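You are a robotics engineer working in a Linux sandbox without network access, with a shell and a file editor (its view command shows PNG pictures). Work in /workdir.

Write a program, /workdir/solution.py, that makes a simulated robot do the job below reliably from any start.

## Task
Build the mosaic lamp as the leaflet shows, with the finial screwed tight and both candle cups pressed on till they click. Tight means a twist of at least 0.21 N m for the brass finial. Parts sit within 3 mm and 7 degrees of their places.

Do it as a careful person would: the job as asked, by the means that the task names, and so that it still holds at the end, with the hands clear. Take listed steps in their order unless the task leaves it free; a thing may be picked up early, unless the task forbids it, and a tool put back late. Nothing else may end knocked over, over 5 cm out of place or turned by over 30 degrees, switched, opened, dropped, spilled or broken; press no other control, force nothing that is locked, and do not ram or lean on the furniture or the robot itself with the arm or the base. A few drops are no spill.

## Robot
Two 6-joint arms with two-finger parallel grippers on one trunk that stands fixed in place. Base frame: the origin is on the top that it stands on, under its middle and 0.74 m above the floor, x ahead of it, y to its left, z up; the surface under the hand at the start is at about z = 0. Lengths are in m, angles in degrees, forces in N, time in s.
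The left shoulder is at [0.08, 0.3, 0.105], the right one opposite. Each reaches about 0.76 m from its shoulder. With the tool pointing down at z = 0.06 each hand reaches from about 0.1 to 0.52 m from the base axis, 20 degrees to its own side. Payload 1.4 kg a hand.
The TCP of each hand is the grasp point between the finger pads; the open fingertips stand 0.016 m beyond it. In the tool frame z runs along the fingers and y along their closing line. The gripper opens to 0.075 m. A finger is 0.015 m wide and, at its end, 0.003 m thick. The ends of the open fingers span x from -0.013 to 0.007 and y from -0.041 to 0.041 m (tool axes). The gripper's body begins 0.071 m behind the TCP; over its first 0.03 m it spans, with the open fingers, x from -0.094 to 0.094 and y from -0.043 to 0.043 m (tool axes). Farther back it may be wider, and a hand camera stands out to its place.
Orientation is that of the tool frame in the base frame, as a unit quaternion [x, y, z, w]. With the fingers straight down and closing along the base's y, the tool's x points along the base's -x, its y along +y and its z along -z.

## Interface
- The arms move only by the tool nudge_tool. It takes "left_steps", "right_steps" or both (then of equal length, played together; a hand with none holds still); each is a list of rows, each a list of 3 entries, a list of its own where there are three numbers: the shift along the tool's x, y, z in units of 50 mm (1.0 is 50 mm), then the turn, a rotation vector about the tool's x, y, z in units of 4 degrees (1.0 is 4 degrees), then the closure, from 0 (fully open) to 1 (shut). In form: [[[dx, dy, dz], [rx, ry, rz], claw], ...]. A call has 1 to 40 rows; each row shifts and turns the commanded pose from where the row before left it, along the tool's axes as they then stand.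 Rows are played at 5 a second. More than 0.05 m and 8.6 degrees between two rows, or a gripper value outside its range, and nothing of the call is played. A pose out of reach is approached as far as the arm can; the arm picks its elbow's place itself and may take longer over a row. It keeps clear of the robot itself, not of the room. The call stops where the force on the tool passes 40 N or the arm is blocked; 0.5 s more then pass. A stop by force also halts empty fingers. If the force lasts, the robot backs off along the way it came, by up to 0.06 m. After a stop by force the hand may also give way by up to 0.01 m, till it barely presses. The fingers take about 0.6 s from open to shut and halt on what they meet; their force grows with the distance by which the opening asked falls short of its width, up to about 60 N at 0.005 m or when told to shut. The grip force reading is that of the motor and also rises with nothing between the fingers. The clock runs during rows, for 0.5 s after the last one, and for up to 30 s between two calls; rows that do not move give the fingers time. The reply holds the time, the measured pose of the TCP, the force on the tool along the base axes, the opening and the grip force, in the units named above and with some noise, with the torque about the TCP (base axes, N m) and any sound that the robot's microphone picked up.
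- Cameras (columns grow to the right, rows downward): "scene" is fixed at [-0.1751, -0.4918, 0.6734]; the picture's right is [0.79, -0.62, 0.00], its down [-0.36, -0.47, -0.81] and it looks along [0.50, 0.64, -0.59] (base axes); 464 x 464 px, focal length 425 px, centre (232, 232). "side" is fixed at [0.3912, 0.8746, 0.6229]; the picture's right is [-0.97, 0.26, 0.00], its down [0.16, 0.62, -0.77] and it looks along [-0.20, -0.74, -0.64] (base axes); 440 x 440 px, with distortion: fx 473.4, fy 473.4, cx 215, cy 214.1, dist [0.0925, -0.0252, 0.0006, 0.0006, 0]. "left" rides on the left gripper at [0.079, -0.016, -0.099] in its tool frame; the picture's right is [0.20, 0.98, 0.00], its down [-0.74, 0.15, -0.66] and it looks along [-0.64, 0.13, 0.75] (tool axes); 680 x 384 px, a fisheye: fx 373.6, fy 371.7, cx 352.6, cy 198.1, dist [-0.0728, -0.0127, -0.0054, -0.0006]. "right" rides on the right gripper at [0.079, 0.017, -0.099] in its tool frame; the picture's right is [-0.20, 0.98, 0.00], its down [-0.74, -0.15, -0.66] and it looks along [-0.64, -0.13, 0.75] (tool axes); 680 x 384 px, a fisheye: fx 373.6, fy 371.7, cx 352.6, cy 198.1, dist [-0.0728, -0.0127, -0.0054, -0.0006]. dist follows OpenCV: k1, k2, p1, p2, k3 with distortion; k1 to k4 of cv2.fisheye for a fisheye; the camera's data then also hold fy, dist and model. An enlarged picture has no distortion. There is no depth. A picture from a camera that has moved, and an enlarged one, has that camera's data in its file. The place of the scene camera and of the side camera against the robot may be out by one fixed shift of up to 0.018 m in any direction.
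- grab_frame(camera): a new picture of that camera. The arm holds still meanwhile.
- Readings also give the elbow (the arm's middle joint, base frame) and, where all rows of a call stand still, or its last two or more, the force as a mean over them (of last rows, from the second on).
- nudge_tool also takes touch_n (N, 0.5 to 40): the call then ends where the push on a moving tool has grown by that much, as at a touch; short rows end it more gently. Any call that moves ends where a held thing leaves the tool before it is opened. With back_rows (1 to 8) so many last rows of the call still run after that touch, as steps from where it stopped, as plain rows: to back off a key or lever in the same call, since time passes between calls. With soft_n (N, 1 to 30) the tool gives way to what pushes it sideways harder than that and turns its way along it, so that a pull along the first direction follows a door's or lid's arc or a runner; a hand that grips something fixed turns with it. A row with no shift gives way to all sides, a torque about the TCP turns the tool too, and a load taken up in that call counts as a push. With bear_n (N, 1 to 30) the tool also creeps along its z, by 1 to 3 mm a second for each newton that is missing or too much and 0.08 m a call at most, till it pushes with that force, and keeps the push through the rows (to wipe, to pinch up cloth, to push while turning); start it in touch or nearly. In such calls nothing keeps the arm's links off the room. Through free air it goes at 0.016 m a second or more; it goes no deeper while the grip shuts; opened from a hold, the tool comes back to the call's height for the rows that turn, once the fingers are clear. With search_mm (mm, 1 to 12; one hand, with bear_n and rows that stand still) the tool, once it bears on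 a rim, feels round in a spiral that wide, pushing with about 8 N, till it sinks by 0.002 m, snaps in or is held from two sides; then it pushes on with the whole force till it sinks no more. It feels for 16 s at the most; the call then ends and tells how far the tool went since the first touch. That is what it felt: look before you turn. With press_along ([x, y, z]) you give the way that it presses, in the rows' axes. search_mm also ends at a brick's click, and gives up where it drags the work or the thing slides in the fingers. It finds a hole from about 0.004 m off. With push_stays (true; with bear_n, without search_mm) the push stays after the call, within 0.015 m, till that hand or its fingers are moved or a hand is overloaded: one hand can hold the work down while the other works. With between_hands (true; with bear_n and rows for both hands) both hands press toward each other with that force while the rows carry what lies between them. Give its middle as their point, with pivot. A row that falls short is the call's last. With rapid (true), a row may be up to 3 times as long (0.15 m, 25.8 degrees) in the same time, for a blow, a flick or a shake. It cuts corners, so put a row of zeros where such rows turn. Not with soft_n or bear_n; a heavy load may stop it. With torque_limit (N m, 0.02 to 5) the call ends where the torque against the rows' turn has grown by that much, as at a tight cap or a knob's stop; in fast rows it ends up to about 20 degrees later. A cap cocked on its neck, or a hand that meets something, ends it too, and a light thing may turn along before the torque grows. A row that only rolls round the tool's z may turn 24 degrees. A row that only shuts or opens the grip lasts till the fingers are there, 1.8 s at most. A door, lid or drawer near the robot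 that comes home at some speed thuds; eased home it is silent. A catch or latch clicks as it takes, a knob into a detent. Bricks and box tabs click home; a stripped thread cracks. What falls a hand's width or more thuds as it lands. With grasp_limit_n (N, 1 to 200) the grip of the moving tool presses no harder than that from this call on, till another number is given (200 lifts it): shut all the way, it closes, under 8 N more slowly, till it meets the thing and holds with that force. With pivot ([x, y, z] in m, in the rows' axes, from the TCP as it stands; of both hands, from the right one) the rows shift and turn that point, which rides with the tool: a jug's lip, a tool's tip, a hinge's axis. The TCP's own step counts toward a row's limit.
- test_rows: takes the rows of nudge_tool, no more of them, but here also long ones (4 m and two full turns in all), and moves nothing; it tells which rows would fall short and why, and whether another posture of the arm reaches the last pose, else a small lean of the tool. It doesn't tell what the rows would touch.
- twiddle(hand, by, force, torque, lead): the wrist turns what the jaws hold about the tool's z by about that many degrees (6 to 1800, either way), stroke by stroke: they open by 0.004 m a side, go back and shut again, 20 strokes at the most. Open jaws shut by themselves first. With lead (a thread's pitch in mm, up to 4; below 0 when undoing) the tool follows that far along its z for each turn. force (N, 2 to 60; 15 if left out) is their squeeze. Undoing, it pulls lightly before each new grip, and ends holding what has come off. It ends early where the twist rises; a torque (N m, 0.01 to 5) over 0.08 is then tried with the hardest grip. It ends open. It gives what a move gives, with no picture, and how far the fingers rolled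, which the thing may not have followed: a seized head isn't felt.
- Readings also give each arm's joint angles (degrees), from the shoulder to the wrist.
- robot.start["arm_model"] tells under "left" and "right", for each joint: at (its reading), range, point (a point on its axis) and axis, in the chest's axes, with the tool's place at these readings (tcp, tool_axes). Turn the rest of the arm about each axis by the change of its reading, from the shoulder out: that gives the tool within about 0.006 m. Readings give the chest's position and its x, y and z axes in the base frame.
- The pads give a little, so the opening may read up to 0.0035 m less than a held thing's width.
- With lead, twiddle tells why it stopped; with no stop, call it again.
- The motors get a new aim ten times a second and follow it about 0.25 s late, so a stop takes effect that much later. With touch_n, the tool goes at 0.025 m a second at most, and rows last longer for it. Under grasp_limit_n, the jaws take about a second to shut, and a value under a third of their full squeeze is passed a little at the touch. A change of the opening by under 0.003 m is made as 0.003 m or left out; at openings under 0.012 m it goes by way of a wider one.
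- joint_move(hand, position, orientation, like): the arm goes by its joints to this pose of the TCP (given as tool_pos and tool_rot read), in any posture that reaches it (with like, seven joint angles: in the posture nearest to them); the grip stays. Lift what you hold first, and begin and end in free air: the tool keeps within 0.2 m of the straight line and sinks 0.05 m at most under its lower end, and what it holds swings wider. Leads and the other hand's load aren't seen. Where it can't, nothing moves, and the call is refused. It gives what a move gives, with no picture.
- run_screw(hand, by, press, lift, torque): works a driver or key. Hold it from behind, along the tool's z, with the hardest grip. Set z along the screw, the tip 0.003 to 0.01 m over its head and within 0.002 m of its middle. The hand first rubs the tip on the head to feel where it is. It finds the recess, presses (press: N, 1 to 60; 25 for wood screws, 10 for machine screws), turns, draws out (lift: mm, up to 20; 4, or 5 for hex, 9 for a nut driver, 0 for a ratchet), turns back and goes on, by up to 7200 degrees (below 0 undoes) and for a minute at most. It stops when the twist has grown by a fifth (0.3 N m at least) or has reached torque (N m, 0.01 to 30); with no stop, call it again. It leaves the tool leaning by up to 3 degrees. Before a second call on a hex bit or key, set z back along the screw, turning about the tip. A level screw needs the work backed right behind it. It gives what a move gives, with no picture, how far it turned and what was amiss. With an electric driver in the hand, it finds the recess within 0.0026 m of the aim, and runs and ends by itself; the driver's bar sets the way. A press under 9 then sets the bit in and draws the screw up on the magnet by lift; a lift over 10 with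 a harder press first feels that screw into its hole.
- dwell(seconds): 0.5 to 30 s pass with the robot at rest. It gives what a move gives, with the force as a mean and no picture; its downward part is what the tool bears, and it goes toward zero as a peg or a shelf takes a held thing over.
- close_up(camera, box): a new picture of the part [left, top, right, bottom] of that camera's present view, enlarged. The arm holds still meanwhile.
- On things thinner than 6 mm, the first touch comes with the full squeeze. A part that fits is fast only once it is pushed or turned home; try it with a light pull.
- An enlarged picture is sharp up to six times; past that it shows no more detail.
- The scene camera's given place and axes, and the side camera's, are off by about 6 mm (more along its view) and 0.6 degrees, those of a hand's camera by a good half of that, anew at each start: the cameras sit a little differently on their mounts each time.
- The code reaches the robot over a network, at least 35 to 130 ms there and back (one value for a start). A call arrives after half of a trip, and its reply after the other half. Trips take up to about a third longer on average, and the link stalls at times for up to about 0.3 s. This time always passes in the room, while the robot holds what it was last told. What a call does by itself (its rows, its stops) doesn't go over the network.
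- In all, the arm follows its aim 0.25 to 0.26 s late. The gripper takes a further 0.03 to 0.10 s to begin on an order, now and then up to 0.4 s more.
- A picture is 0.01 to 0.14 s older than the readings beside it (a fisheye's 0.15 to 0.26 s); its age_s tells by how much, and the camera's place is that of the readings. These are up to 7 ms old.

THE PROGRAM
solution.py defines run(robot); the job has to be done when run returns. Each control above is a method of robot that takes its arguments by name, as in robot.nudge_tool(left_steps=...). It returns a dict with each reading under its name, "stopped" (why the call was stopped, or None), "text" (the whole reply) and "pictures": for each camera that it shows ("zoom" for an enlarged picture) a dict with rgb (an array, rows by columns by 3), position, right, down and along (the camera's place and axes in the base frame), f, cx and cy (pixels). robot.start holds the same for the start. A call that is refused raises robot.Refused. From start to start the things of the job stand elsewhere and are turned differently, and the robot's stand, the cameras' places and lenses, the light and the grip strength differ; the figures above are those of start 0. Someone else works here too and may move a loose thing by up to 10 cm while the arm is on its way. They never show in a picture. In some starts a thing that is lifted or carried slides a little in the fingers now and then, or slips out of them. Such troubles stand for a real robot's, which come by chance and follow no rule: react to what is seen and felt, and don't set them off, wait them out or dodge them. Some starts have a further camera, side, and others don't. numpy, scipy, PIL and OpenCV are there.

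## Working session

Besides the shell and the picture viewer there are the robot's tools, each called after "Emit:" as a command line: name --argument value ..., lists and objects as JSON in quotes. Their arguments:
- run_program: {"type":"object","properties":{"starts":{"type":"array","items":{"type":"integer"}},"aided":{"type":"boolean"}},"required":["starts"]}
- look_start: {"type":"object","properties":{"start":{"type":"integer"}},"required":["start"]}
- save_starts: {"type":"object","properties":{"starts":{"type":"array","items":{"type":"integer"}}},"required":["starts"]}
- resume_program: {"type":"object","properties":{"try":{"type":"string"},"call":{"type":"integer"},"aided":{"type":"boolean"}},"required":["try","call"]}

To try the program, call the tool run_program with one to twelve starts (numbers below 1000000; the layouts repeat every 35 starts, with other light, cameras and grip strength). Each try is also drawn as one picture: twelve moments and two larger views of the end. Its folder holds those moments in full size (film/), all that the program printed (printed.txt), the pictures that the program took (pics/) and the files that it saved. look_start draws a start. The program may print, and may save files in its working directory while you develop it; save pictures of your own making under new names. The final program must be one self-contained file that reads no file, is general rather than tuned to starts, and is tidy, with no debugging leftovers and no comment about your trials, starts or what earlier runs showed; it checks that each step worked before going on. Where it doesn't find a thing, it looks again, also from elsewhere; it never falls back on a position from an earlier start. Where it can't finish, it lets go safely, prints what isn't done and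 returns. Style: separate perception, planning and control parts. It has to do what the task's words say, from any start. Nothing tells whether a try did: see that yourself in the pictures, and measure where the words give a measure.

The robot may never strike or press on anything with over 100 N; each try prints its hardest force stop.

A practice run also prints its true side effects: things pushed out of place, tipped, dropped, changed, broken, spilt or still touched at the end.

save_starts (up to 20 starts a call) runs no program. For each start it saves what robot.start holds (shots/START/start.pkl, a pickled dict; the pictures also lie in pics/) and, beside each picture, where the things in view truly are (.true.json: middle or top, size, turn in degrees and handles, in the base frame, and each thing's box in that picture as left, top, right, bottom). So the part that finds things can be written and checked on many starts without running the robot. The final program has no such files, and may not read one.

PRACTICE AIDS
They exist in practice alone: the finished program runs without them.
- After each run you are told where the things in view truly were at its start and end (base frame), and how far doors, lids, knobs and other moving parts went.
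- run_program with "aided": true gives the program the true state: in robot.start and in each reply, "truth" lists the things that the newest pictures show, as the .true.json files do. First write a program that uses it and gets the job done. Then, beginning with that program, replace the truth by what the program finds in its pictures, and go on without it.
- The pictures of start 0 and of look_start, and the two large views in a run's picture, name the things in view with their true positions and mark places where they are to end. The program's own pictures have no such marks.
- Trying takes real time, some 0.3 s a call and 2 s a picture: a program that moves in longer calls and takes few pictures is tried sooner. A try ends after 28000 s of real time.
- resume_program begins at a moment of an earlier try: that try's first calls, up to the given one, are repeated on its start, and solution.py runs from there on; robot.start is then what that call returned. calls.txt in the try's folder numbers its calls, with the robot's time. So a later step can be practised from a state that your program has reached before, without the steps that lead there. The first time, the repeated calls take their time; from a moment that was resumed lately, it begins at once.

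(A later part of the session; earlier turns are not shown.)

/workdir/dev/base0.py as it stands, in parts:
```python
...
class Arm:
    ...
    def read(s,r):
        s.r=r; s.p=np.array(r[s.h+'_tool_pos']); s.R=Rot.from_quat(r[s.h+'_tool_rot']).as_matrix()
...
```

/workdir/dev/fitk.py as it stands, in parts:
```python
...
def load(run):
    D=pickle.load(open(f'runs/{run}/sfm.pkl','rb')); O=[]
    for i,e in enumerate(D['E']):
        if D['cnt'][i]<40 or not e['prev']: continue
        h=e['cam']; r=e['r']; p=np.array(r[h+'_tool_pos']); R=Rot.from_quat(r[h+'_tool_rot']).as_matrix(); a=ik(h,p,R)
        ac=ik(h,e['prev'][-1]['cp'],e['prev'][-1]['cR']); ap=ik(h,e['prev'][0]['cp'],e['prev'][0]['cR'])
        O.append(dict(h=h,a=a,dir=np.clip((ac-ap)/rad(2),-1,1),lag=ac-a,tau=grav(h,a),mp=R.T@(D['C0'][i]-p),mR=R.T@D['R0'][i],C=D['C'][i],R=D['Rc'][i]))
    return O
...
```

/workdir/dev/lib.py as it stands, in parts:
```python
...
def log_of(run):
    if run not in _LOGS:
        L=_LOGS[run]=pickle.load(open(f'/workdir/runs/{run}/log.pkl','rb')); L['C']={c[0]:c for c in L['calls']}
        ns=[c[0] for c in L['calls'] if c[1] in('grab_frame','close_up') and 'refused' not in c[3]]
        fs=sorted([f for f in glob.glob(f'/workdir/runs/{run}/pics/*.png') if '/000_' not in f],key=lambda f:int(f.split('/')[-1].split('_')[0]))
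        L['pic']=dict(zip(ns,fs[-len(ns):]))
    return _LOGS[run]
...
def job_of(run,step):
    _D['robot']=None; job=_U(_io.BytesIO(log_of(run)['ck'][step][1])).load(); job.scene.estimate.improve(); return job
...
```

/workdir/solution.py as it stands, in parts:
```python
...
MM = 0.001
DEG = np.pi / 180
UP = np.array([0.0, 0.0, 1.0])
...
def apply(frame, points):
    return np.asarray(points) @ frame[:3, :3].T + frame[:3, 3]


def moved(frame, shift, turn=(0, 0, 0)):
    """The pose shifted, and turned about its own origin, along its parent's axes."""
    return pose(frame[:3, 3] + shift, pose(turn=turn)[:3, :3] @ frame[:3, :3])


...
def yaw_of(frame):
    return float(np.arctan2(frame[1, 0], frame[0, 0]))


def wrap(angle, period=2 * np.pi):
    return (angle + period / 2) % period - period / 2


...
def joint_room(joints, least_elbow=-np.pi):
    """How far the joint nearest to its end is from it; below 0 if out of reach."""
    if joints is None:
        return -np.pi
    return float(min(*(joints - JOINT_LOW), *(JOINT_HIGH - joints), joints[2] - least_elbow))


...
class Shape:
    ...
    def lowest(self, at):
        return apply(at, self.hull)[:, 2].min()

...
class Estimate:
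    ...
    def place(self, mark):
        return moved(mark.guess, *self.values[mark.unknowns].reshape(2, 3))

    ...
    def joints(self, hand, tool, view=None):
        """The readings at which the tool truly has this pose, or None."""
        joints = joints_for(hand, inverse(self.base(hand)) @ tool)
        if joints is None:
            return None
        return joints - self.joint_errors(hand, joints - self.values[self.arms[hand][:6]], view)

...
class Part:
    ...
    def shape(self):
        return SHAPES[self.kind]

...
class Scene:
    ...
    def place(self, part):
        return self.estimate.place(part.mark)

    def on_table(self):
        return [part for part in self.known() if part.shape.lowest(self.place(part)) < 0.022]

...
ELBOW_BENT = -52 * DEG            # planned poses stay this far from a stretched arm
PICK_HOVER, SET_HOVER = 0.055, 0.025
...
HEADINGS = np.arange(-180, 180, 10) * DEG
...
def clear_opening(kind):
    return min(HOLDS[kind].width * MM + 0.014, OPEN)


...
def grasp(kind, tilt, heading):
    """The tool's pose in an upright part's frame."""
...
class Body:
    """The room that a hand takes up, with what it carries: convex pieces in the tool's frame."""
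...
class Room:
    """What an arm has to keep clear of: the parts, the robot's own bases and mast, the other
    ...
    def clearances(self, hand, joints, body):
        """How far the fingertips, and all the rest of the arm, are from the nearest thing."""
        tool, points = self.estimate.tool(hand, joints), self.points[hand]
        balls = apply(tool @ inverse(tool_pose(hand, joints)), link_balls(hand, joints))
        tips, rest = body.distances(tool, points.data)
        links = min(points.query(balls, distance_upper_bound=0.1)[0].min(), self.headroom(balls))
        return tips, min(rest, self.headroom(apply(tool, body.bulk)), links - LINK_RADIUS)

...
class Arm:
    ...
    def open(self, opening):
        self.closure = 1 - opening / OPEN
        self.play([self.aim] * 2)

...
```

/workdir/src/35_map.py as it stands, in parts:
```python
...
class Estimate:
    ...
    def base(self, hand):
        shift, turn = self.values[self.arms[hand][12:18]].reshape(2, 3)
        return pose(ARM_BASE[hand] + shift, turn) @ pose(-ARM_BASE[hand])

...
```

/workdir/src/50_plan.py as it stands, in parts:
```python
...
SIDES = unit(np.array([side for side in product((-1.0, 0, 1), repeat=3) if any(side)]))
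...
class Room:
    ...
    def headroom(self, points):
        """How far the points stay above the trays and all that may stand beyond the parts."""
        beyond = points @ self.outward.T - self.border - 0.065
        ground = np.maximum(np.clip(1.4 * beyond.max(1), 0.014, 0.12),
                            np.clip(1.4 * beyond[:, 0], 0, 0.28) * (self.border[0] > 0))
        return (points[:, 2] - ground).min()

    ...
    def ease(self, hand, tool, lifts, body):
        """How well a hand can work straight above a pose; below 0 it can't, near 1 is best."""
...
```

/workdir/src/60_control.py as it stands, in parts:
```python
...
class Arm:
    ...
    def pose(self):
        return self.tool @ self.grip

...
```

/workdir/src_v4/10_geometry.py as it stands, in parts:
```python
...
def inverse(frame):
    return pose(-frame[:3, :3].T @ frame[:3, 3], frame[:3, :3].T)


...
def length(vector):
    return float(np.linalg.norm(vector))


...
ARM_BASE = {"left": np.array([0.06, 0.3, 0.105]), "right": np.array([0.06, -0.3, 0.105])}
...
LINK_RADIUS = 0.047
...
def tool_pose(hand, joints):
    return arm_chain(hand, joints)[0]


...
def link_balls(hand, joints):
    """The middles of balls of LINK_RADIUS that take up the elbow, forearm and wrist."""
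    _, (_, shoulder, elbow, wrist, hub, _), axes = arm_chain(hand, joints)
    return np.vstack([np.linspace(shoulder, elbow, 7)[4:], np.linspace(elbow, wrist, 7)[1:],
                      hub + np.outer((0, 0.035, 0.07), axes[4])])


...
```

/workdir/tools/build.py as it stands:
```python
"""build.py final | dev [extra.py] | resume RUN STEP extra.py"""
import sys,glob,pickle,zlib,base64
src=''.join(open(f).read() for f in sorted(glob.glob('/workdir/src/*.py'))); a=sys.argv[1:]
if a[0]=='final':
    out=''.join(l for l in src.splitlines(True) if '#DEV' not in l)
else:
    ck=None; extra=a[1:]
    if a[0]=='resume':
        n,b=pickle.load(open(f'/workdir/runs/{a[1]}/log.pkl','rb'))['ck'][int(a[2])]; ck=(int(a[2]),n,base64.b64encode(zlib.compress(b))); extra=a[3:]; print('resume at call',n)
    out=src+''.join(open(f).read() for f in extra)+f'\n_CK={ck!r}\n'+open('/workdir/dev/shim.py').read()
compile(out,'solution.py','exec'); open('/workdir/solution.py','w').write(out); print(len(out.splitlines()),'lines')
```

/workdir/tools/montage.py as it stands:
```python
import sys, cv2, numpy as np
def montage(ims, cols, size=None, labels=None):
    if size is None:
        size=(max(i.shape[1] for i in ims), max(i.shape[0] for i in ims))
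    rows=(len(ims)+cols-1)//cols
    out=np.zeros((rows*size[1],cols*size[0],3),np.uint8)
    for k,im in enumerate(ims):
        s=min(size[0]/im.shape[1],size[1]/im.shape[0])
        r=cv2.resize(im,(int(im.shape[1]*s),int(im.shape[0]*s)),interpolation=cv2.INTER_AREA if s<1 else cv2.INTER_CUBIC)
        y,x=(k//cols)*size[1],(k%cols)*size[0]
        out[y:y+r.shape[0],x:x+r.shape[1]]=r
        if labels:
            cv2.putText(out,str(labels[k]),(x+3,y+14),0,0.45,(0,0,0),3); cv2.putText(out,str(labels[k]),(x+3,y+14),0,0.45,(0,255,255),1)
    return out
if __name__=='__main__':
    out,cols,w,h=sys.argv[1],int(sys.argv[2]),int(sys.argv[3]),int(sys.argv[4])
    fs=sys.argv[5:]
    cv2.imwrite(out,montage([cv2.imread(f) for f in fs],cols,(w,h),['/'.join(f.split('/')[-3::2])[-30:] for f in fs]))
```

View /tmp/a.png

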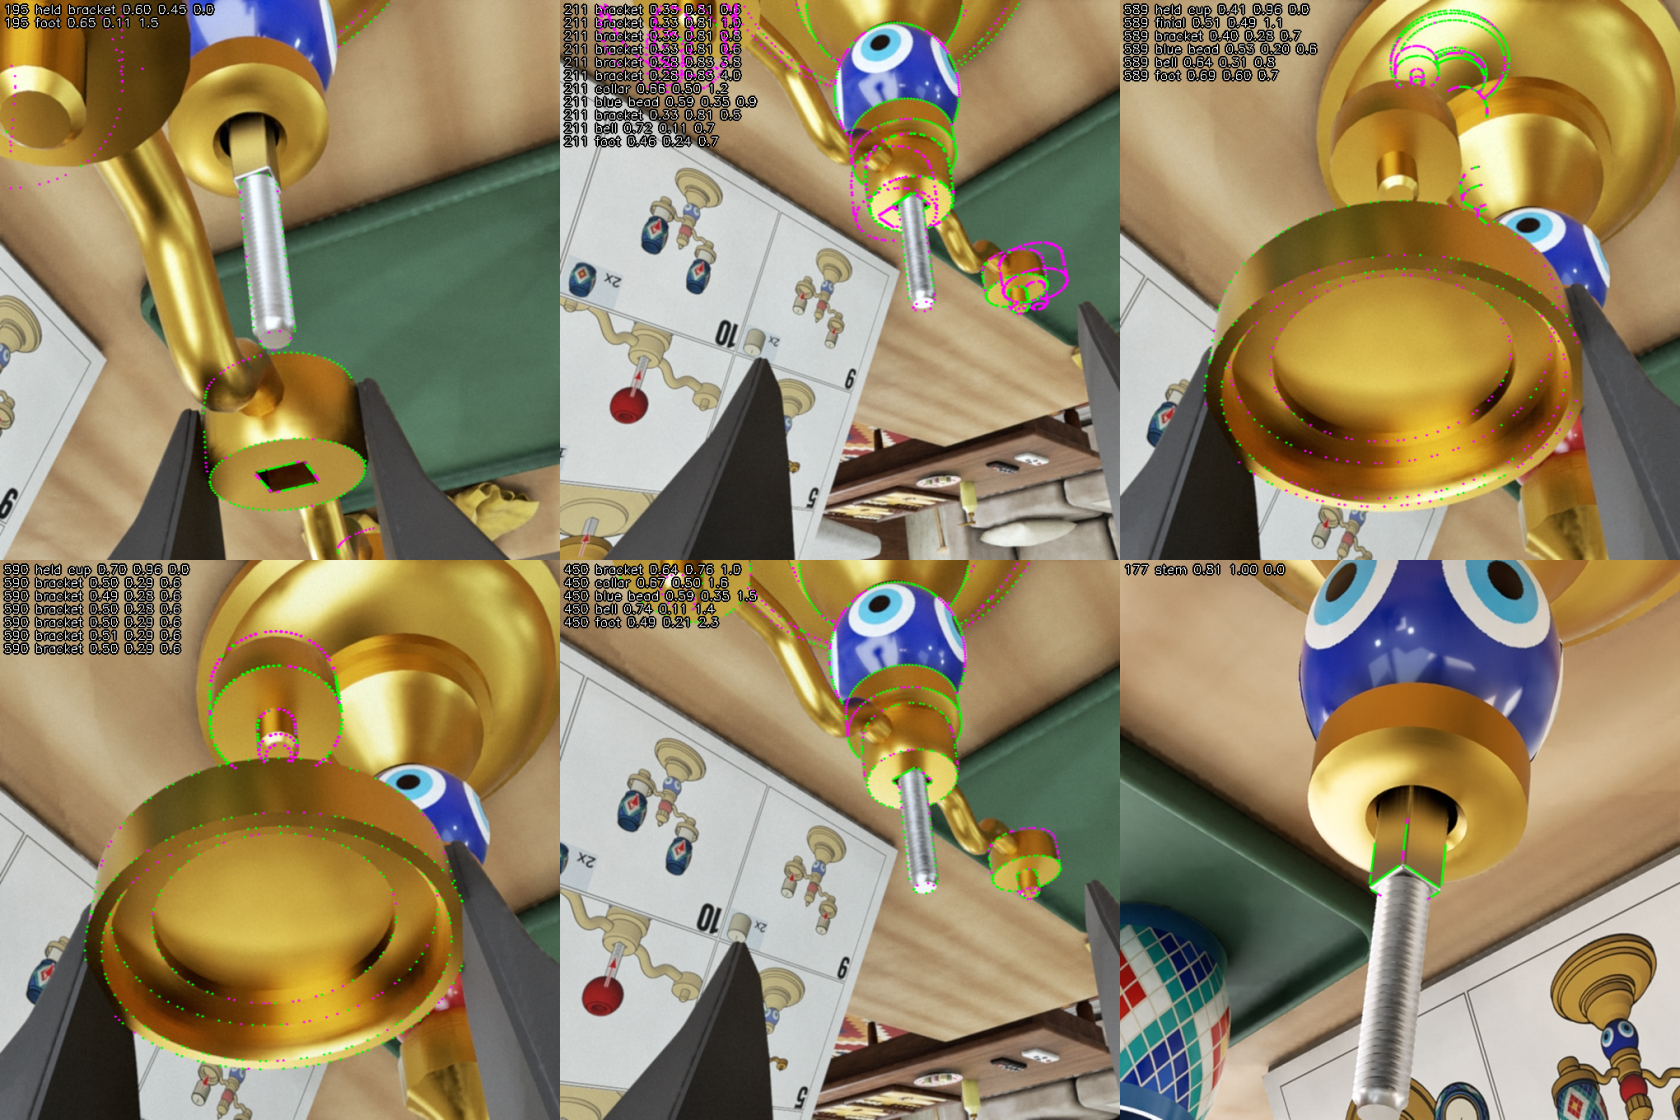

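```bash
cd /workdir && cat dev/lib.py dev/t_cup.py; cat src/35_map.py | sed -n 1,157p
```

```text
import sys,glob,pickle; sys.path[:0]=['/workdir/tools','/workdir/dev']
from montage import montage
for _f in sorted(glob.glob('/workdir/src/*.py')): exec(compile(open(_f).read(),_f,'exec'))
np.set_printoptions(precision=2,suppress=True,linewidth=200)
def draw(pic,fits,S=1,crop=None,extra=()):
    im=cv2.resize(pic.rgb[...,::-1],None,fx=S,fy=S,interpolation=cv2.INTER_CUBIC); allp=[]
    for f in fits:
        if f is None: continue
        o,px,n,way,st,w=f.dbg[:6]; p=(o.at(f.pose)[0]+.5)*S-.5; allp.append(p)
        for a,b in zip(p,w): cv2.circle(im,tuple((a*16).astype(int)),14,(0,255,0) if b>.35 else (255,0,255),-1,cv2.LINE_AA,4)
    for P in extra:
        for a in (pic.project(P)+.5)*S-.5: cv2.circle(im,tuple((a*16).astype(int)),14,(255,255,0),-1,cv2.LINE_AA,4)
    if crop and allp:
        p=np.vstack(allp); lo=np.maximum(p.min(0)-crop,0).astype(int); hi=(p.max(0)+crop).astype(int); im=im[lo[1]:hi[1],lo[0]:hi[0]]
    return im
_CK=None; exec(open('/workdir/dev/shim.py').read()); np.set_printoptions(precision=2)

_LOGS={}
def log_of(run):
    if run not in _LOGS:
        L=_LOGS[run]=pickle.load(open(f'/workdir/runs/{run}/log.pkl','rb')); L['C']={c[0]:c for c in L['calls']}
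        ns=[c[0] for c in L['calls'] if c[1] in('grab_frame','close_up') and 'refused' not in c[3]]
        fs=sorted([f for f in glob.glob(f'/workdir/runs/{run}/pics/*.png') if '/000_' not in f],key=lambda f:int(f.split('/')[-1].split('_')[0]))
        L['pic']=dict(zip(ns,fs[-len(ns):]))
    return _LOGS[run]
def picture_of(run,n):
    L=log_of(run); c=L['C'][n]; d=dict(c[3]['pictures']['zoom' if c[1]=='close_up' else c[2]['camera']]); d['rgb']=cv2.imread(L['pic'][n])[...,::-1].copy(); p=Picture(d); p.call=n; return p
def job_of(run,step):
    _D['robot']=None; job=_U(_io.BytesIO(log_of(run)['ck'][step][1])).load(); job.scene.estimate.improve(); return job
_JOBS={}
def context_of(run,n):
    """picture, true camera pose, hand screens"""
    L=log_of(run)
    if run not in _JOBS: _JOBS[run]=job_of(run,max(L['ck']))
    est=_JOBS[run].scene.estimate; h=L['C'][n][2]['camera']; q=[e[3]['q'] for e in L['ev'] if e[0]=='move' and e[2]==h and e[1]<n][-1]
    return picture_of(run,n), est.tool(h,q)@est.mount(h), [(gripper_shape([c[3][h+'_opening'] for c in L['calls'] if c[0]<=n and h+'_opening' in c[3]][-1]),inverse(est.mount(h)))]
exec(open('dev/lib.py').read())
for run in ('010_start3','010_start10'):
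    job=job_of(run,6); sc=job.scene
    print(run,[ (p.kind,(sc.place(p)[:3,3]/MM).round()) if p.mark else None for p in sc.parts[7:]], sc.place(sc.parts[0])[:3,3]/MM, sc.estimate.values[sc.estimate.arms['right'][:6]]/DEG)
    room=Room(sc); body=Body(clear_opening('cup'))
    for s in STEPS[6:8]:
        p=sc.parts[s.part]
        if not p.mark: continue
        src=sc.place(p); T=job.target(s); ar=room.without(src[:3,3],0.0295)
        for hand in HANDS:
          for t in range(-35,36,5):
            gs=[grasp('cup',t*DEG,h) for h in HEADINGS]
            pk=np.array([ar.ease(hand,src@g,(0,PICK_HOVER),body) for g in gs]); pk0=np.array([ar.ease(hand,src@g,(0,.015),body) for g in gs]); jr=np.array([joint_room(sc.estimate.joints(hand,src@g)) for g in gs])
            pl=np.array([ar.ease(hand,T@g,np.linspace(s.hover,0,3),body) for g in gs])
            if pk.max()>0 or jr.max()>0: print(s.part,hand,t,'pick %.2f h=%d'%(pk.max(),HEADINGS[pk.argmax()]/DEG),'low %.2f'%pk0.max(),'jr %.0f h=%d'%(jr.max()/DEG,HEADINGS[jr.argmax()]/DEG),'place %.2f'%pl.max())
# ======================================================================================
# Perception: one estimate of the arms' errors and the parts' places, from all pictures
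# ======================================================================================

@dataclass(eq=False)
class View:
    """Where a picture was taken: the joints as read, and the unknowns for their play."""
    hand: str
    joints: np.ndarray
    play: np.ndarray


@dataclass(eq=False)
class Mark:
    """A pose at which something stands still: a first guess, and the unknowns that mend it."""
    guess: np.ndarray
    unknowns: np.ndarray


@dataclass(eq=False)
class Sighting:
    """A mark (or with none, the hand's own fingers) as fitted in a view."""
    view: View
    mark: Mark
    fit: Fit
    linear: tuple = None


class Estimate:
    """Least squares over all sightings.

    For each arm it holds the offsets of its joints, their sag, and the errors in the pose
    of its base and of its camera.  Poses in the room that come from here are true ones.
    """
    ARM_SIGMAS = np.r_[np.array([1.5, 0.7, 0.7, 2.5, 1.5, 2.5]) * DEG,
                       1e-6, 0.01, 0.01, 0.04, 0.04, 0.04,
                       np.array([10, 8, 5]) * MM, np.array([0.3, 0.6, 0.3]) * DEG,
                       np.array([2.2, 2.2, 4.5]) * MM, np.array([0.2, 0.2, 0.2]) * DEG]
    PLAY_SIGMAS = np.array([0.13, 0.05, 0.05, 0.1, 0.1, 0.12]) * DEG
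    USUAL_SAG = np.array([0, 0.016, 0.005, 0.11, 0.11, 0.05])

    def __init__(self):
        self.values, self.sigmas, self.spread = np.zeros(0), np.zeros(0), np.zeros((0, 0))
        self.arms = {hand: self.new_unknowns(self.ARM_SIGMAS) for hand in HANDS}
        self.certain = self.new_unknowns(np.full(6, 1e-6))
        self.sightings = []

    def new_unknowns(self, sigmas):
        self.values = np.r_[self.values, np.zeros(len(sigmas))]
        self.sigmas = np.r_[self.sigmas, sigmas]
        self.spread = block_diag(self.spread, np.diag(sigmas) ** 2)
        return np.arange(len(self.values) - len(sigmas), len(self.values))

    def new_view(self, hand, joints):
        return View(hand, joints, self.new_unknowns(self.PLAY_SIGMAS))

    def new_mark(self, guess, sigmas):
        return Mark(guess, self.new_unknowns(sigmas))

    def place(self, mark):
        return moved(mark.guess, *self.values[mark.unknowns].reshape(2, 3))

    def base(self, hand):
        shift, turn = self.values[self.arms[hand][12:18]].reshape(2, 3)
        return pose(ARM_BASE[hand] + shift, turn) @ pose(-ARM_BASE[hand])

    def mount(self, hand):
        return CAMERA_MOUNT[hand] @ pose(*self.values[self.arms[hand][18:]].reshape(2, 3))

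    def joint_errors(self, hand, joints, view=None):
        offsets, sag = self.values[self.arms[hand][:12]].reshape(2, 6)
        play = self.values[view.play] if view else 0
        return offsets + (self.USUAL_SAG + sag) * weight_levers(hand, joints) + play

    def tool(self, hand, joints, view=None):
        """The tool's true pose at these readings, with the joints' play as in the view."""
        return self.base(hand) @ tool_pose(hand, joints + self.joint_errors(hand, joints, view))

    def joints(self, hand, tool, view=None):
        """The readings at which the tool truly has this pose, or None."""
        joints = joints_for(hand, inverse(self.base(hand)) @ tool)
        if joints is None:
            return None
        return joints - self.joint_errors(hand, joints - self.values[self.arms[hand][:6]], view)

    def camera(self, view):
        return self.tool(view.hand, view.joints, view) @ self.mount(view.hand)

    def predict(self, view, mark):
        """A mark's pose in the camera's frame, the unknowns behind it and its slopes by them."""
        hand, arm = view.hand, self.arms[view.hand]
        if mark is None:
            seen = inverse(self.mount(hand))
            return seen, arm[18:], -lever(seen[:3, 3])
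        back, place = inverse(self.camera(view)), self.place(mark)
        seen, into_camera = back @ place, block_diag(back[:3, :3], back[:3, :3])
        joints = view.joints + self.joint_errors(hand, view.joints, view)
        by_joints = (lever(place[:3, 3] - self.tool(hand, view.joints, view)[:3, 3])
                     @ jacobian(hand, joints))
        by_arm = np.c_[by_joints, by_joints, by_joints * weight_levers(hand, view.joints),
                       lever(place[:3, 3] - ARM_BASE[hand])]
        return (seen, np.r_[view.play, arm, mark.unknowns],
                np.c_[-into_camera @ by_arm, -lever(seen[:3, 3]), into_camera])

    def expect(self, view, mark):
        """A mark's pose in the camera's frame, and its covariance."""
        seen, unknowns, slopes = self.predict(view, mark)
        return seen, slopes @ self.spread[np.ix_(unknowns, unknowns)] @ slopes.T

    def likely_cameras(self, view):
        """Poses that a view's camera may well have, a few degrees of tilt apart."""
        camera = self.camera(view)
        spread = self.expect(view, Mark(camera, self.certain))[1]
        tilting = np.c_[np.zeros((2, 3)), camera[:2, :3]]
        tilts = np.array(list(product(np.arange(-3, 4) * 3.5 * DEG, repeat=2)))
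        weighed = tilts @ np.linalg.inv(tilting @ spread @ tilting.T)
        return [camera @ pose(*(spread @ tilting.T @ way).reshape(2, 3))
                for tilt, way in zip(tilts, weighed) if tilt @ way < 3.5 ** 2]

    def surprise(self, view, mark, fit):
        """By how many sigmas a fit differs from what was expected of the mark."""
        return fit.blend(*self.expect(view, mark))[1]

    def add(self, view, mark, fit):
        self.sightings.append(Sighting(view, mark, fit))
        for _ in range(6):
            if self.improve() < 0.001:
                break

    def improve(self):
        """One robust Gauss-Newton step; gives its size."""
        knowledge, pull = np.diag(self.sigmas ** -2), -self.values / self.sigmas ** 2
        for sighting in self.sightings:
            is_new = sighting.linear is None
            unknowns, misfit, slopes = self.misfit(sighting)
            weight = 1 if is_new else 1 / (1 + misfit @ misfit / 25)
            knowledge[np.ix_(unknowns, unknowns)] += weight * slopes.T @ slopes
            pull[unknowns] -= weight * slopes.T @ misfit
        scale = np.outer(self.sigmas, self.sigmas)
        self.spread = np.linalg.inv(knowledge * scale) * scale
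        step = self.spread @ pull
        self.values = self.values + step
        return abs(step).max()

    def misfit(self, sighting):
        """A sighting's unknowns, misfit and slopes; worked out anew when the unknowns change."""
        if sighting.linear:
            unknowns, values, misfit, slopes = sighting.linear
            if abs(self.values[unknowns] - values).max() < 0.003:
                return unknowns, misfit + slopes @ (self.values[unknowns] - values), slopes
        fit = sighting.fit
        seen, unknowns, slopes = self.predict(sighting.view, sighting.mark)
        misfit, slopes = fit.root @ difference(seen, fit.pose) + fit.rest, fit.root @ slopes
        sighting.linear = unknowns, self.values[unknowns], misfit, slopes
        return unknowns, misfit, slopes
```

```bash
cd /workdir && python3 tools/build.py final && cmp solution.py dev/final_candidate_1.py && cp -r src src_v5 && cat > dev/t_near.py <<'E'
exec(open('dev/lib.py').read())
run=sys.argv[1]
job=job_of(run,7); sc=job.scene; p=sc.parts[8]
print([(q.kind,(sc.place(q)[:3,3]/MM).round()) for q in sc.on_table()])
room=Room(sc,p); body=Body(clear_opening('cup')); src=sc.place(p); hand='right'; est=sc.estimate
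for t in range(-50,16,5):
    out=[]
    for h in HEADINGS:
        tool=src@grasp('cup',t*DEG,h)
        qs=[est.joints(hand,moved(tool,UP*l)) for l in (0,.025,PICK_HOVER)]
        sl=[joint_room(q,ELBOW_BENT)/DEG for q in qs]
        if sl[0]<0: continue
        tips,rest=np.min([room.clearances(hand,q,body) for q in qs],0)/MM
        low=apply(tool,body.corners)[:,2].min()-p.shape.lowest(src)
        if min(tips,rest)>-3: out.append('%d:(j%.0f/%.0f/%.0f t%.0f r%.0f q2=%.0f q3=%.0f)'%(wrap(h+yaw_of(src))/DEG,*sl,tips,rest,qs[0][1]/DEG,qs[0][2]/DEG))
    print(t,*out)
E
python3 dev/t_near.py 021_start1030; python3 - <<'E'
import pickle
L=pickle.load(open('/workdir/runs/021_start1030/log.pkl','rb'))
for n,name,k,r in L['calls']:
    if name=='test_rows' and n>570: print(n,r['text'][:200])
E
```

```text
2238 lines
[('foot', array([281., -77.,   1.])), ('cup', array([ 172., -281.,    4.])), ('candle', array([ 242., -386.,    4.])), ('candle', array([ 252., -322.,    4.])), ('shade', array([ 333., -392.,    4.])), ('shade', array([ 334., -282.,    4.]))]
-50
-45
-40 90:(j24/17/9 t2 r2 q2=6 q3=50)
-35 90:(j25/18/10 t1 r-1 q2=1 q3=51)
-30 -59:(j25/18/10 t3 r-1 q2=-1 q3=50) -49:(j24/17/10 t2 r1 q2=2 q3=48) -39:(j23/17/9 t7 r1 q2=4 q3=45) -19:(j22/16/8 t18 r1 q2=7 q3=42) -9:(j22/15/8 t23 r-0 q2=8 q3=41) 0:(j21/15/8 t27 r-1 q2=8 q3=41) 10:(j21/15/8 t21 r-2 q2=8 q3=40) 20:(j21/15/8 t18 r-0 q2=8 q3=41)
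-25 -59:(j26/19/11 t3 r-1 q2=-7 q3=52) -49:(j25/19/11 t2 r-3 q2=-4 q3=49) -39:(j25/18/11 t7 r-0 q2=-2 q3=47) -29:(j24/18/10 t14 r1 q2=-0 q3=46) -19:(j24/17/10 t19 r-2 q2=1 q3=44) -9:(j24/17/10 t23 r-0 q2=2 q3=44) 0:(j23/17/10 t27 r2 q2=3 q3=43) 10:(j23/17/10 t21 r3 q2=3 q3=43) 20:(j23/17/10 t17 r1 q2=3 q3=43)
-20 -59:(j27/20/12 t2 r-1 q2=-12 q3=53) -49:(j27/20/12 t3 r-2 q2=-9 q3=51)
-15
-10 -49:(j28/22/14 t2 r-3 q2=-20 q3=54) 10:(j29/22/15 t22 r-0 q2=-14 q3=50)
-5
0
5
10
15
576 every row is in reach
607 every row is in reach
655 every row is in reach
680 every row is in reach
710 every row is in reach
717 every row is in reach
722 every row is in reach
728 every row is in reach
733 every row is in reach
```

```bash
cd /workdir && cat > dev/t_near2.py <<'E'
exec(open('dev/lib.py').read())
import os
def best(room,src,tilts,body,hand='right'):
    return [(int(t),round(max(e),2),sum(x>0 for x in e)) for t in tilts for e in [[room.ease(hand,src@grasp('cup',t*DEG,h),(0,PICK_HOVER),body) for h in HEADINGS]] if max(e)>0]
for run in sys.argv[1:]:
    L=log_of(run)
    if 7 not in L['ck']: continue
    job=job_of(run,7); sc=job.scene; p=sc.parts[8]
    if sc.place(sc.foot)[1,3]>0: continue
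    src=sc.place(p); body=Body(clear_opening('cup'))
    print(run,(src[:2,3]/MM).round(),'d %.0f'%(length((src[:3,3]-apply(sc.estimate.base('right'),ARM_BASE['right']))[:2])/MM),'wrist %.1f'%(sc.estimate.values[sc.estimate.arms['right'][3]]/DEG),*['%d:%.2f(%d)'%b for b in best(Room(sc,p),src,range(-50,16,5),body)])
    if os.environ.get('ALL'):
        for q in sc.on_table():
            if q is p or q is sc.foot: continue
            m,q.mark=q.mark,None; r=Room(sc,p); q.mark=m
            print('  without',q.kind,(sc.place(q)[:2,3]/MM).round(),*['%d:%.2f(%d)'%b for b in best(r,src,range(-50,16,5),body)])
E
ALL=1 python3 dev/t_near2.py 021_start1030; python3 dev/t_near2.py $(ls runs | grep '^01[6789]')
```

```text
021_start1030 [ 172. -281.] d 101 wrist 5.3 -40:0.06(1) -25:0.16(1)
  without candle [ 242. -386.] -40:0.06(1) -25:0.16(1)
  without candle [ 252. -322.] -40:0.06(1) -25:0.17(1)
  without shade [ 333. -392.] -40:0.06(1) -25:0.16(1)
  without shade [ 334. -282.] -40:0.06(1) -30:0.44(1) -25:0.16(1)
018_start17 [ 186. -392.] d 152 wrist 0.5 -30:0.08(1) -25:0.61(8) -20:0.71(12) -15:0.73(12) -10:0.76(13) -5:0.77(17) 0:0.79(17) 5:0.80(16) 10:0.80(16) 15:0.78(15)
018_start20 [ 171. -389.] d 138 wrist 2.9 -30:0.31(2) -25:0.69(9) -20:0.72(10) -15:0.76(9) -10:0.79(7) -5:0.78(12) 0:0.78(12) 5:0.76(12) 10:0.75(12) 15:0.72(12)
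018_start22 [ 182. -373.] d 142 wrist 1.3 -30:0.36(2) -25:0.67(11) -20:0.71(12) -15:0.74(12) -10:0.76(9) -5:0.78(15) 0:0.79(15) 5:0.79(14) 10:0.79(14) 15:0.75(14)
018_start23 [ 176. -374.] d 137 wrist -1.5 -30:0.20(1) -25:0.53(7) -20:0.61(10) -15:0.65(9) -10:0.71(7) -5:0.73(14) 0:0.74(13) 5:0.75(13) 10:0.73(13) 15:0.61(13)
018_start27 [ 166. -368.] d 120 wrist 2.3 -25:0.53(6) -20:0.57(5) -15:0.67(3) -10:0.65(3) -5:0.62(3) 0:0.52(3) 5:0.52(1)
018_start29 [ 191. -385.] d 158 wrist -5.5 -25:0.61(6) -20:0.67(12) -15:0.69(13) -10:0.70(14) -5:0.73(22) 0:0.76(18) 5:0.78(18) 10:0.78(18) 15:0.77(15)
018_start3 [ 163. -393.] d 138 wrist 4.0 -25:0.66(3) -20:0.66(5) -15:0.67(4) -10:0.72(4) -5:0.74(11) 0:0.75(11) 5:0.76(11) 10:0.75(12) 15:0.61(13)
018_start6 [ 186. -375.] d 142 wrist 0.5 -30:0.16(1) -25:0.56(8) -20:0.65(11) -15:0.69(12) -10:0.74(9) -5:0.76(15) 0:0.76(15) 5:0.77(14) 10:0.78(14) 15:0.73(14)
018_start8 [ 178. -283.] d 109 wrist 2.3 -40:0.11(1) -35:0.27(1) -30:0.28(1) -25:0.48(5) -20:0.33(1)
019_start135 [ 170. -396.] d 143 wrist 1.2 -30:0.34(3) -25:0.63(7) -20:0.71(10) -15:0.75(11) -10:0.75(8) -5:0.78(16) 0:0.78(15) 5:0.78(15) 10:0.78(15) 15:0.73(15)
019_start136 [ 174. -389.] d 137 wrist 3.0 -25:0.65(8) -20:0.71(9) -15:0.75(8) -10:0.79(7) -5:0.78(12) 0:0.77(12) 5:0.74(12) 10:0.72(12) 15:0.67(12)
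019_start137 [ 164. -387.] d 136 wrist 0.2 -25:0.58(6) -20:0.66(10) -15:0.69(7) -10:0.73(6) -5:0.75(12) 0:0.74(12) 5:0.70(12) 10:0.71(12) 15:0.65(11)
019_start138 [ 168. -380.] d 137 wrist -1.2 -30:0.03(1) -25:0.53(7) -20:0.63(11) -15:0.66(9) -10:0.71(7) -5:0.75(13) 0:0.76(13) 5:0.73(13) 10:0.71(13) 15:0.69(13)
019_start139 [ 182. -362.] d 138 wrist -0.3 -30:0.06(1) -25:0.55(8) -20:0.62(10) -15:0.66(10) -10:0.71(7) -5:0.75(14) 0:0.76(14) 5:0.76(14) 10:0.74(14) 15:0.65(14)
019_start144 [ 171. -388.] d 144 wrist -2.0 -25:0.50(7) -20:0.63(11) -15:0.69(11) -10:0.72(9) -5:0.75(16) 0:0.77(15) 5:0.77(15) 10:0.76(15) 15:0.74(15)
019_start145 [ 181. -388.] d 155 wrist -1.5 -25:0.65(7) -20:0.68(11) -15:0.71(12) -10:0.74(13) -5:0.76(20) 0:0.78(18) 5:0.80(17) 10:0.79(16) 15:0.77(15)
019_start149 [ 168. -389.] d 135 wrist 3.5 -25:0.66(6) -20:0.70(9) -15:0.72(7) -10:0.75(6) -5:0.76(12) 0:0.75(12) 5:0.71(12) 10:0.71(12) 15:0.66(10)
```

```bash
cd /workdir && sed -i 's/job=job_of(run,7); sc=job.scene; p=sc.parts\[8\]/job=job_of(run,6); sc=job.scene; p=max(sc.parts[7:9],key=lambda p:sc.place(p)[1,3])/' dev/t_near2.py && python3 dev/t_near2.py $(ls runs | grep '^01[89]') && cat > dev/t_near3.py <<'E'
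exec(open('dev/lib.py').read())
job=job_of('021_start1030',7); sc=job.scene; p=sc.parts[8]
room=Room(sc,p); body=Body(clear_opening('cup')); src=sc.place(p); hand='right'; est=sc.estimate
P=room.points[hand].data
for t in range(-50,1,5):
  for h in (0,):
    o=[]
    for l in (0,.025,PICK_HOVER):
        tool=moved(pose(src[:3,3])@grasp('cup',t*DEG,h*DEG),UP*l); q=est.joints(hand,tool)
        local=apply(inverse(tool),P); G=((local@SIDES.T)[:,None]-body.bounds).max(2); i,j=np.unravel_index(G[:,4:].argmin(),G[:,4:].shape)
        balls=apply(tool@inverse(tool_pose(hand,q)),link_balls(hand,q)); d,ii=room.points[hand].query(balls)
        o.append('| piece %d %.0f at %s head %.0f link %d %.0f'%(j+4,G[i,j+4]/MM,(P[i]/MM).round(),room.headroom(apply(tool,body.bulk))/MM,d.argmin(),(d.min()-LINK_RADIUS)/MM))
    print(t,h,*o)
E
python3 dev/t_near3.py
```

```text
018_start17 [ 190. -282.] d 125 wrist 0.5 -35:0.16(2) -30:0.50(2) -25:0.55(6) -20:0.56(6) -15:0.33(4) -10:0.62(6) -5:0.63(5) 0:0.62(4) 5:0.57(4) 10:0.57(2)
018_start20 [ 169. -280.] d 104 wrist 3.0 -40:0.08(1) -25:0.32(3)
018_start22 [ 181. -265.] d 124 wrist 1.2 -30:0.59(3) -25:0.61(11) -20:0.69(9) -15:0.70(6) -10:0.70(6) -5:0.66(5) 0:0.67(5) 5:0.64(3)
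018_start23 [ 183. -265.] d 128 wrist -1.6 -40:0.08(1) -35:0.49(2) -30:0.58(3) -25:0.59(9) -20:0.63(11) -15:0.58(6) -10:0.66(7) -5:0.67(6) 0:0.68(6) 5:0.67(4) 10:0.49(3) 15:0.49(1)
018_start27 [ 177. -259.] d 117 wrist 2.2 -40:0.13(2) -35:0.60(2) -30:0.58(2) -25:0.58(6) -20:0.62(4) -15:0.61(4) -10:0.62(4) -5:0.62(2) 0:0.41(2)
018_start29 [ 195. -276.] d 138 wrist -5.7 -40:0.03(1) -35:0.38(1) -30:0.50(3) -25:0.54(6) -20:0.53(13) -15:0.55(13) -10:0.55(12) -5:0.56(13) 0:0.59(13) 5:0.65(13) 10:0.67(13) 15:0.68(13)
018_start3 [ 163. -284.] d 102 wrist 3.9 -40:0.02(1) -25:0.21(1)
018_start6 [ 185. -265.] d 126 wrist 0.4 -30:0.48(4) -25:0.60(12) -20:0.68(8) -15:0.71(6) -10:0.70(6) -5:0.68(5) 0:0.69(5) 5:0.65(3) 10:0.23(2) 15:0.13(1)
018_start8 [ 177. -283.] d 109 wrist 2.2 -40:0.11(1) -35:0.30(1) -30:0.31(1) -25:0.48(5) -20:0.33(1)
019_start135 [ 165. -286.] d 103 wrist 1.0 -35:0.32(1) -30:0.23(2) -25:0.24(3)
019_start136 [ 176. -279.] d 109 wrist 2.8 -40:0.07(1) -35:0.32(1) -30:0.13(1) -25:0.48(8) -20:0.06(1)
019_start137 [ 168. -278.] d 109 wrist 0.2 -40:0.07(1) -35:0.33(1) -30:0.17(1) -25:0.25(6) -20:0.40(2) -15:0.02(1)
019_start138 [ 173. -271.] d 118 wrist -1.3 -40:0.10(1) -35:0.53(2) -30:0.55(2) -25:0.56(10) -20:0.59(7) -15:0.61(4) -10:0.56(5) -5:0.57(3) 0:0.43(3) 5:0.16(1)
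019_start139 [ 185. -252.] d 138 wrist -0.4 -35:0.12(1) -30:0.65(1) -25:0.70(10) -20:0.70(11) -15:0.72(14) -10:0.73(13) -5:0.76(12) 0:0.75(12) 5:0.73(12) 10:0.74(12) 15:0.69(12)
019_start144 [ 174. -279.] d 117 wrist -2.2 -40:0.13(1) -35:0.50(1) -30:0.50(1) -25:0.41(10) -20:0.52(4) -15:0.54(4) -10:0.56(4) -5:0.28(4) 0:0.20(2) 5:0.20(2)
019_start145 [ 181. -279.] d 127 wrist -1.7 -40:0.00(1) -35:0.50(1) -30:0.59(2) -25:0.60(10) -20:0.61(9) -15:0.60(6) -10:0.66(7) -5:0.66(6) 0:0.67(6) 5:0.65(4) 10:0.55(3) 15:0.44(2)
019_start149 [ 169. -280.] d 106 wrist 3.3 -40:0.10(1) -35:0.20(1) -25:0.43(4)
-50 0 | piece 12 -22 at [ 314. -282.   74.] head -17 link 10 -41 | piece 11 -7 at [ 307. -282.   52.] head 8 link 11 -24 | piece 11 2 at [ 312. -282.   74.] head 38 link 11 -8
-45 0 | piece 12 -14 at [ 312. -282.   74.] head -8 link 11 -27 | piece 11 -5 at [ 312. -282.   66.] head 17 link 11 -19 | piece 11 11 at [ 312. -282.   74.] head 47 link 11 7
-40 0 | piece 6 -8 at [ 235. -329.   35.] head 2 link 11 -27 | piece 11 -1 at [ 312. -282.   74.] head 27 link 11 -6 | piece 10 18 at [ 312. -282.   74.] head 57 link 11 22
-35 0 | piece 8 -3 at [ 252. -322.   43.] head 12 link 11 -16 | piece 11 8 at [ 312. -282.   74.] head 37 link 11 9 | piece 10 25 at [ 312. -282.   74.] head 67 link 11 38
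-30 0 | piece 6 1 at [ 252. -322.   43.] head 22 link 11 -1 | piece 10 17 at [ 312. -282.   74.] head 47 link 11 24 | piece 10 28 at [ 270. -184.  135.] head 77 link 11 54
-25 0 | piece 14 1 at [ 133. -299.  150.] head 27 link 11 15 | piece 10 24 at [ 312. -282.   74.] head 52 link 11 40 | piece 10 28 at [ 270. -184.  135.] head 82 link 10 69
-20 0 | piece 14 -6 at [ 133. -299.  150.] head 32 link 11 30 | piece 14 17 at [ 133. -299.  150.] head 57 link 11 55 | piece 10 27 at [ 269. -185.  148.] head 87 link 10 72
-15 0 | piece 14 -9 at [ 119. -260.  150.] head 36 link 11 43 | piece 14 12 at [ 133. -299.  150.] head 61 link 10 60 | piece 10 27 at [ 269. -185.  148.] head 91 link 11 76
-10 0 | piece 14 -5 at [ 119. -260.  150.] head 40 link 11 52 | piece 14 8 at [ 119. -260.  150.] head 65 link 11 62 | piece 10 27 at [ 269. -185.  148.] head 95 link 11 79
-5 0 | piece 13 -6 at [ 129. -278.  150.] head 44 link 11 51 | piece 14 3 at [ 103. -247.  150.] head 69 link 11 64 | piece 10 27 at [ 269. -185.  148.] head 99 link 11 84
0 0 | piece 13 -10 at [ 129. -278.  150.] head 48 link 9 51 | piece 14 0 at [ 103. -247.  150.] head 73 link 9 65 | piece 14 27 at [ 103. -247.  150.] head 103 link 0 78
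```

```bash
cd /workdir && cat dev/ed.py; grep -n "HOLDS\|clear_opening\|grasp(" src/*.py; cat src/21_parts.py | sed -n 1,80p
```

```text
def sub(f,a,b,n=1):
    s=open('/workdir/src/'+f).read(); assert s.count(a)>=1,(f,a); open('/workdir/src/'+f,'w').write(s.replace(a,b) if n==0 else s.replace(a,b,n))
def between(f,a,b,new):
    s=open('/workdir/src/'+f).read(); i=s.index(a); j=s.index(b,i) if b else len(s); open('/workdir/src/'+f,'w').write(s[:i]+new+s[j:])
src/50_plan.py:14:HOLDS = {"bell": Hold(56, 5.5, 1.5, 30), "blue bead": Hold(42, 17, 7, 25),
src/50_plan.py:76:def clear_opening(kind):
src/50_plan.py:77:    return min(HOLDS[kind].width * MM + 0.014, OPEN)
src/50_plan.py:85:def grasp(kind, tilt, heading):
src/50_plan.py:87:    hold, turn = HOLDS[kind], leaning(tilt, heading)
src/50_plan.py:256:    body, shape, plans = Body(clear_opening(kind)), SHAPES[kind], []
src/50_plan.py:259:        grasps = [grasp(kind, tilt, heading) for heading in HEADINGS]
src/50_plan.py:294:    body = Body(clear_opening(kind), apply(grip, shape.hull))
src/60_control.py:168:        opening, self.part, self.grip = clear_opening(self.part.kind), None, np.eye(4)
src/65_skills.py:114:        self.arm.open(HOLDS["finial"].width * MM + 0.01)
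src/65_skills.py:122:            self.arm.shut(HOLDS["finial"].force)
src/80_job.py:181:        arm.open(clear_opening(part.kind))
src/80_job.py:189:        arm.shut(HOLDS[part.kind].force)
src/80_job.py:192:        if abs(arm.opening - HOLDS[part.kind].width * MM + 2 * MM) > 5 * MM:
src/80_job.py:300:                Room(self.scene), arm.hand, seat, arm.grip, step.rise, clear_opening(kind)))
src/80_job.py:388:                arm.open(clear_opening(part.kind))
src/80_job.py:389:                self.let_go(step.hover + HOLDS[part.kind].pinch * MM - offset[2]
# ======================================================================================
# Geometry: the lamp's parts and the gripper (sizes in mm)
# ======================================================================================

def bead(radius, height, bore, chamfer):
    limit = np.arcsin(height / 2 / radius)
    ball = [(radius * np.cos(a), height / 2 + radius * np.sin(a))
            for a in np.linspace(-limit, limit, 15)]
    return Shape(Lathe([(bore, chamfer, 0.05), (bore + chamfer, 0, 0.05), (*ball[0], 0.05),
                        *ball[1:-1], (*ball[-1], 0.05), (bore + chamfer, height, 0.05),
                        (bore, height - chamfer, 0.05)]))


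def square_bar(side, bottom, top, rounding=0.0):
    """A square bar that shows its upright edges and those of its top."""
    low, high, lid = ([(x * half, y * half, z) for x, y in ((1, 1), (-1, 1), (-1, -1), (1, -1))]
                      for half, z in ((side / 2 - rounding, bottom), (side / 2 - rounding, top),
                                      (side / 2, top)))
    return Block(low + high, [*zip(low, high), *zip(lid, lid[1:] + lid[:1])], spacing=0.4)


PEG_X = 80
PAD = [(0, 0), (13, 0), (13, 12, 0.05), (3.7, 12, 0.2), (3.7, 20, 0.1), (2.4, 21.5, 0.05),
       (0, 21.5)]
SHAPES = {
    "foot": Shape(
        Lathe([(0, 0.4), (62, 0.4), (62, 7.8, 0.05), (56, 11, 0.1), (51.8, 17), (42, 22.8),
               (33, 25, 0.1), (32, 29, 0.05), (0, 29)], blur=0.3),
        Block(list(product((-4.5, 4.5), (-4.5, 4.5), (29, 121)))),
        Lathe([(0, 121), (3.8, 121), (3.8, 157), (2.8, 159, 0.05), (0, 159)], blur=0.2)),
    "bell": Shape(
        Lathe([(6.35, 0), (28, 0), (28, 9, 0.05), (24.5, 13.2), (20.4, 20.8), (14.8, 27.4),
               (13, 32, 0.05), (7.85, 32, 0.05), (6.35, 30.5, 0.05)], blur=0.15)),
    "blue bead": bead(21, 34, 6.35, 1.5),
    "collar": Shape(
        Lathe([(6.35, 1.5, 0.05), (7.85, 0, 0.05), (14, 0), (17, 2, 0.05), (17, 10, 0.05),
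               (14, 12), (7.85, 12, 0.05), (6.35, 10.5, 0.05)], blur=0.15)),
    "bracket": Shape(
        Lathe([(0, 0), (13, 0), (13.5, 3), (13.5, 13), (13, 16, 0.05), (0, 16)], blur=0.3),
        Lathe(PAD, -PEG_X, blur=0.2), Lathe(PAD, PEG_X, blur=0.2),
        square_bar(8.7, 15.9, 16), turn_period=180 * DEG),
    "red bead": bead(15.5, 24, 4.5, 1.2),
    "finial": Shape(
        Lathe([(0, 9), (4.1, 9), (4.1, 0, 0.2), (10.9, 0, 0.3), (14.1, 5.4), (14.1, 16.8, 0.4),
               (4.7, 26.6, 0.1), (5.9, 30.6, 0.05), (0, 39.3)], blur=0.3)),
    "cup": Shape(
        Lathe([(0, 0), (10.6, 0), (10.6, 12), (27.1, 14.7), (28, 27, 0.05), (25.65, 26.9, 0.05),
               (24.8, 19.9, 0.15), (18.6, 19.95, 0.05), (18.6, 16), (0, 16)], blur=0.2)),
    "candle": Shape(
        Lathe([(0, 0.3), (18, 0.3, 0.1), (18, 30.45, 0.05), (17.2, 32, 0.2), (0, 32)]),
        Lathe([(0, 31.5), (0.6, 31.5), (0.6, 38.5), (0, 38.5)], blur=0.05)),
    "shade": Shape(
        Lathe([(21.5, 0.6, 0.05), (24.1, 0.6, 0.05), (24.1, 8), (28.1, 20), (28.8, 34),
               (26.8, 48), (22.3, 62), (22.3, 70, 0.05), (19.6, 70, 0.05)], blur=0.4)),
}
SHOULDER = Shape(square_bar(7.95, -9, 0, rounding=0.14),
                 Block([(3.7 * np.cos(a), 3.7 * np.sin(a), z)
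                        for a in np.arange(0, 360, 20) * DEG for z in (0.3, 38)]))
SHOULDER_HEIGHT = 121 * MM      # where the foot's square stem ends and its thread begins

OPEN = 0.075
PAD_MIDDLE = UP * 8 * MM
CAMERA_MOUNT = {"left": pose((0.079, -0.0164, -0.0995), (-0.5999, -0.4874, 1.3041)),
                "right": pose((0.079, 0.0164, -0.0995), (-0.5142, -0.6328, 1.6901))}


def gripper_shape(opening):
    """The fingers and the plate behind them as a hand's camera sees them, in the tool's frame."""
    solids = [Block(list(product((-90, 9), (-70, 70), (-61, -85))))]
    for side in (-1, 1):
        tip, nail, heel, waist, shoulder, web, root, base, back = [1, side, 1] * (np.array([
            (6.1, 0, 15.2), (7, 2.5, 15.4), (-6.7, 0, 14.7), (7.3, 7.2, -12.3), (7.3, 22.7, -49.2),
            (-52.3, 1.9, -41.1), (7.3, 2.4, -64), (7.3, 23, -64), (-71, 2.4, -64)])
            + [0, opening / 2 / MM, 0])
        solids.append(Block([tip, nail, heel, waist, root, back],
                            [(nail, waist), (tip, heel), (heel, web), (tip, nail)]))
        solids.append(Block([waist, shoulder, base, root, back], [(waist, shoulder)]))
    return Shape(*solids, turn_period=360 * DEG)
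```

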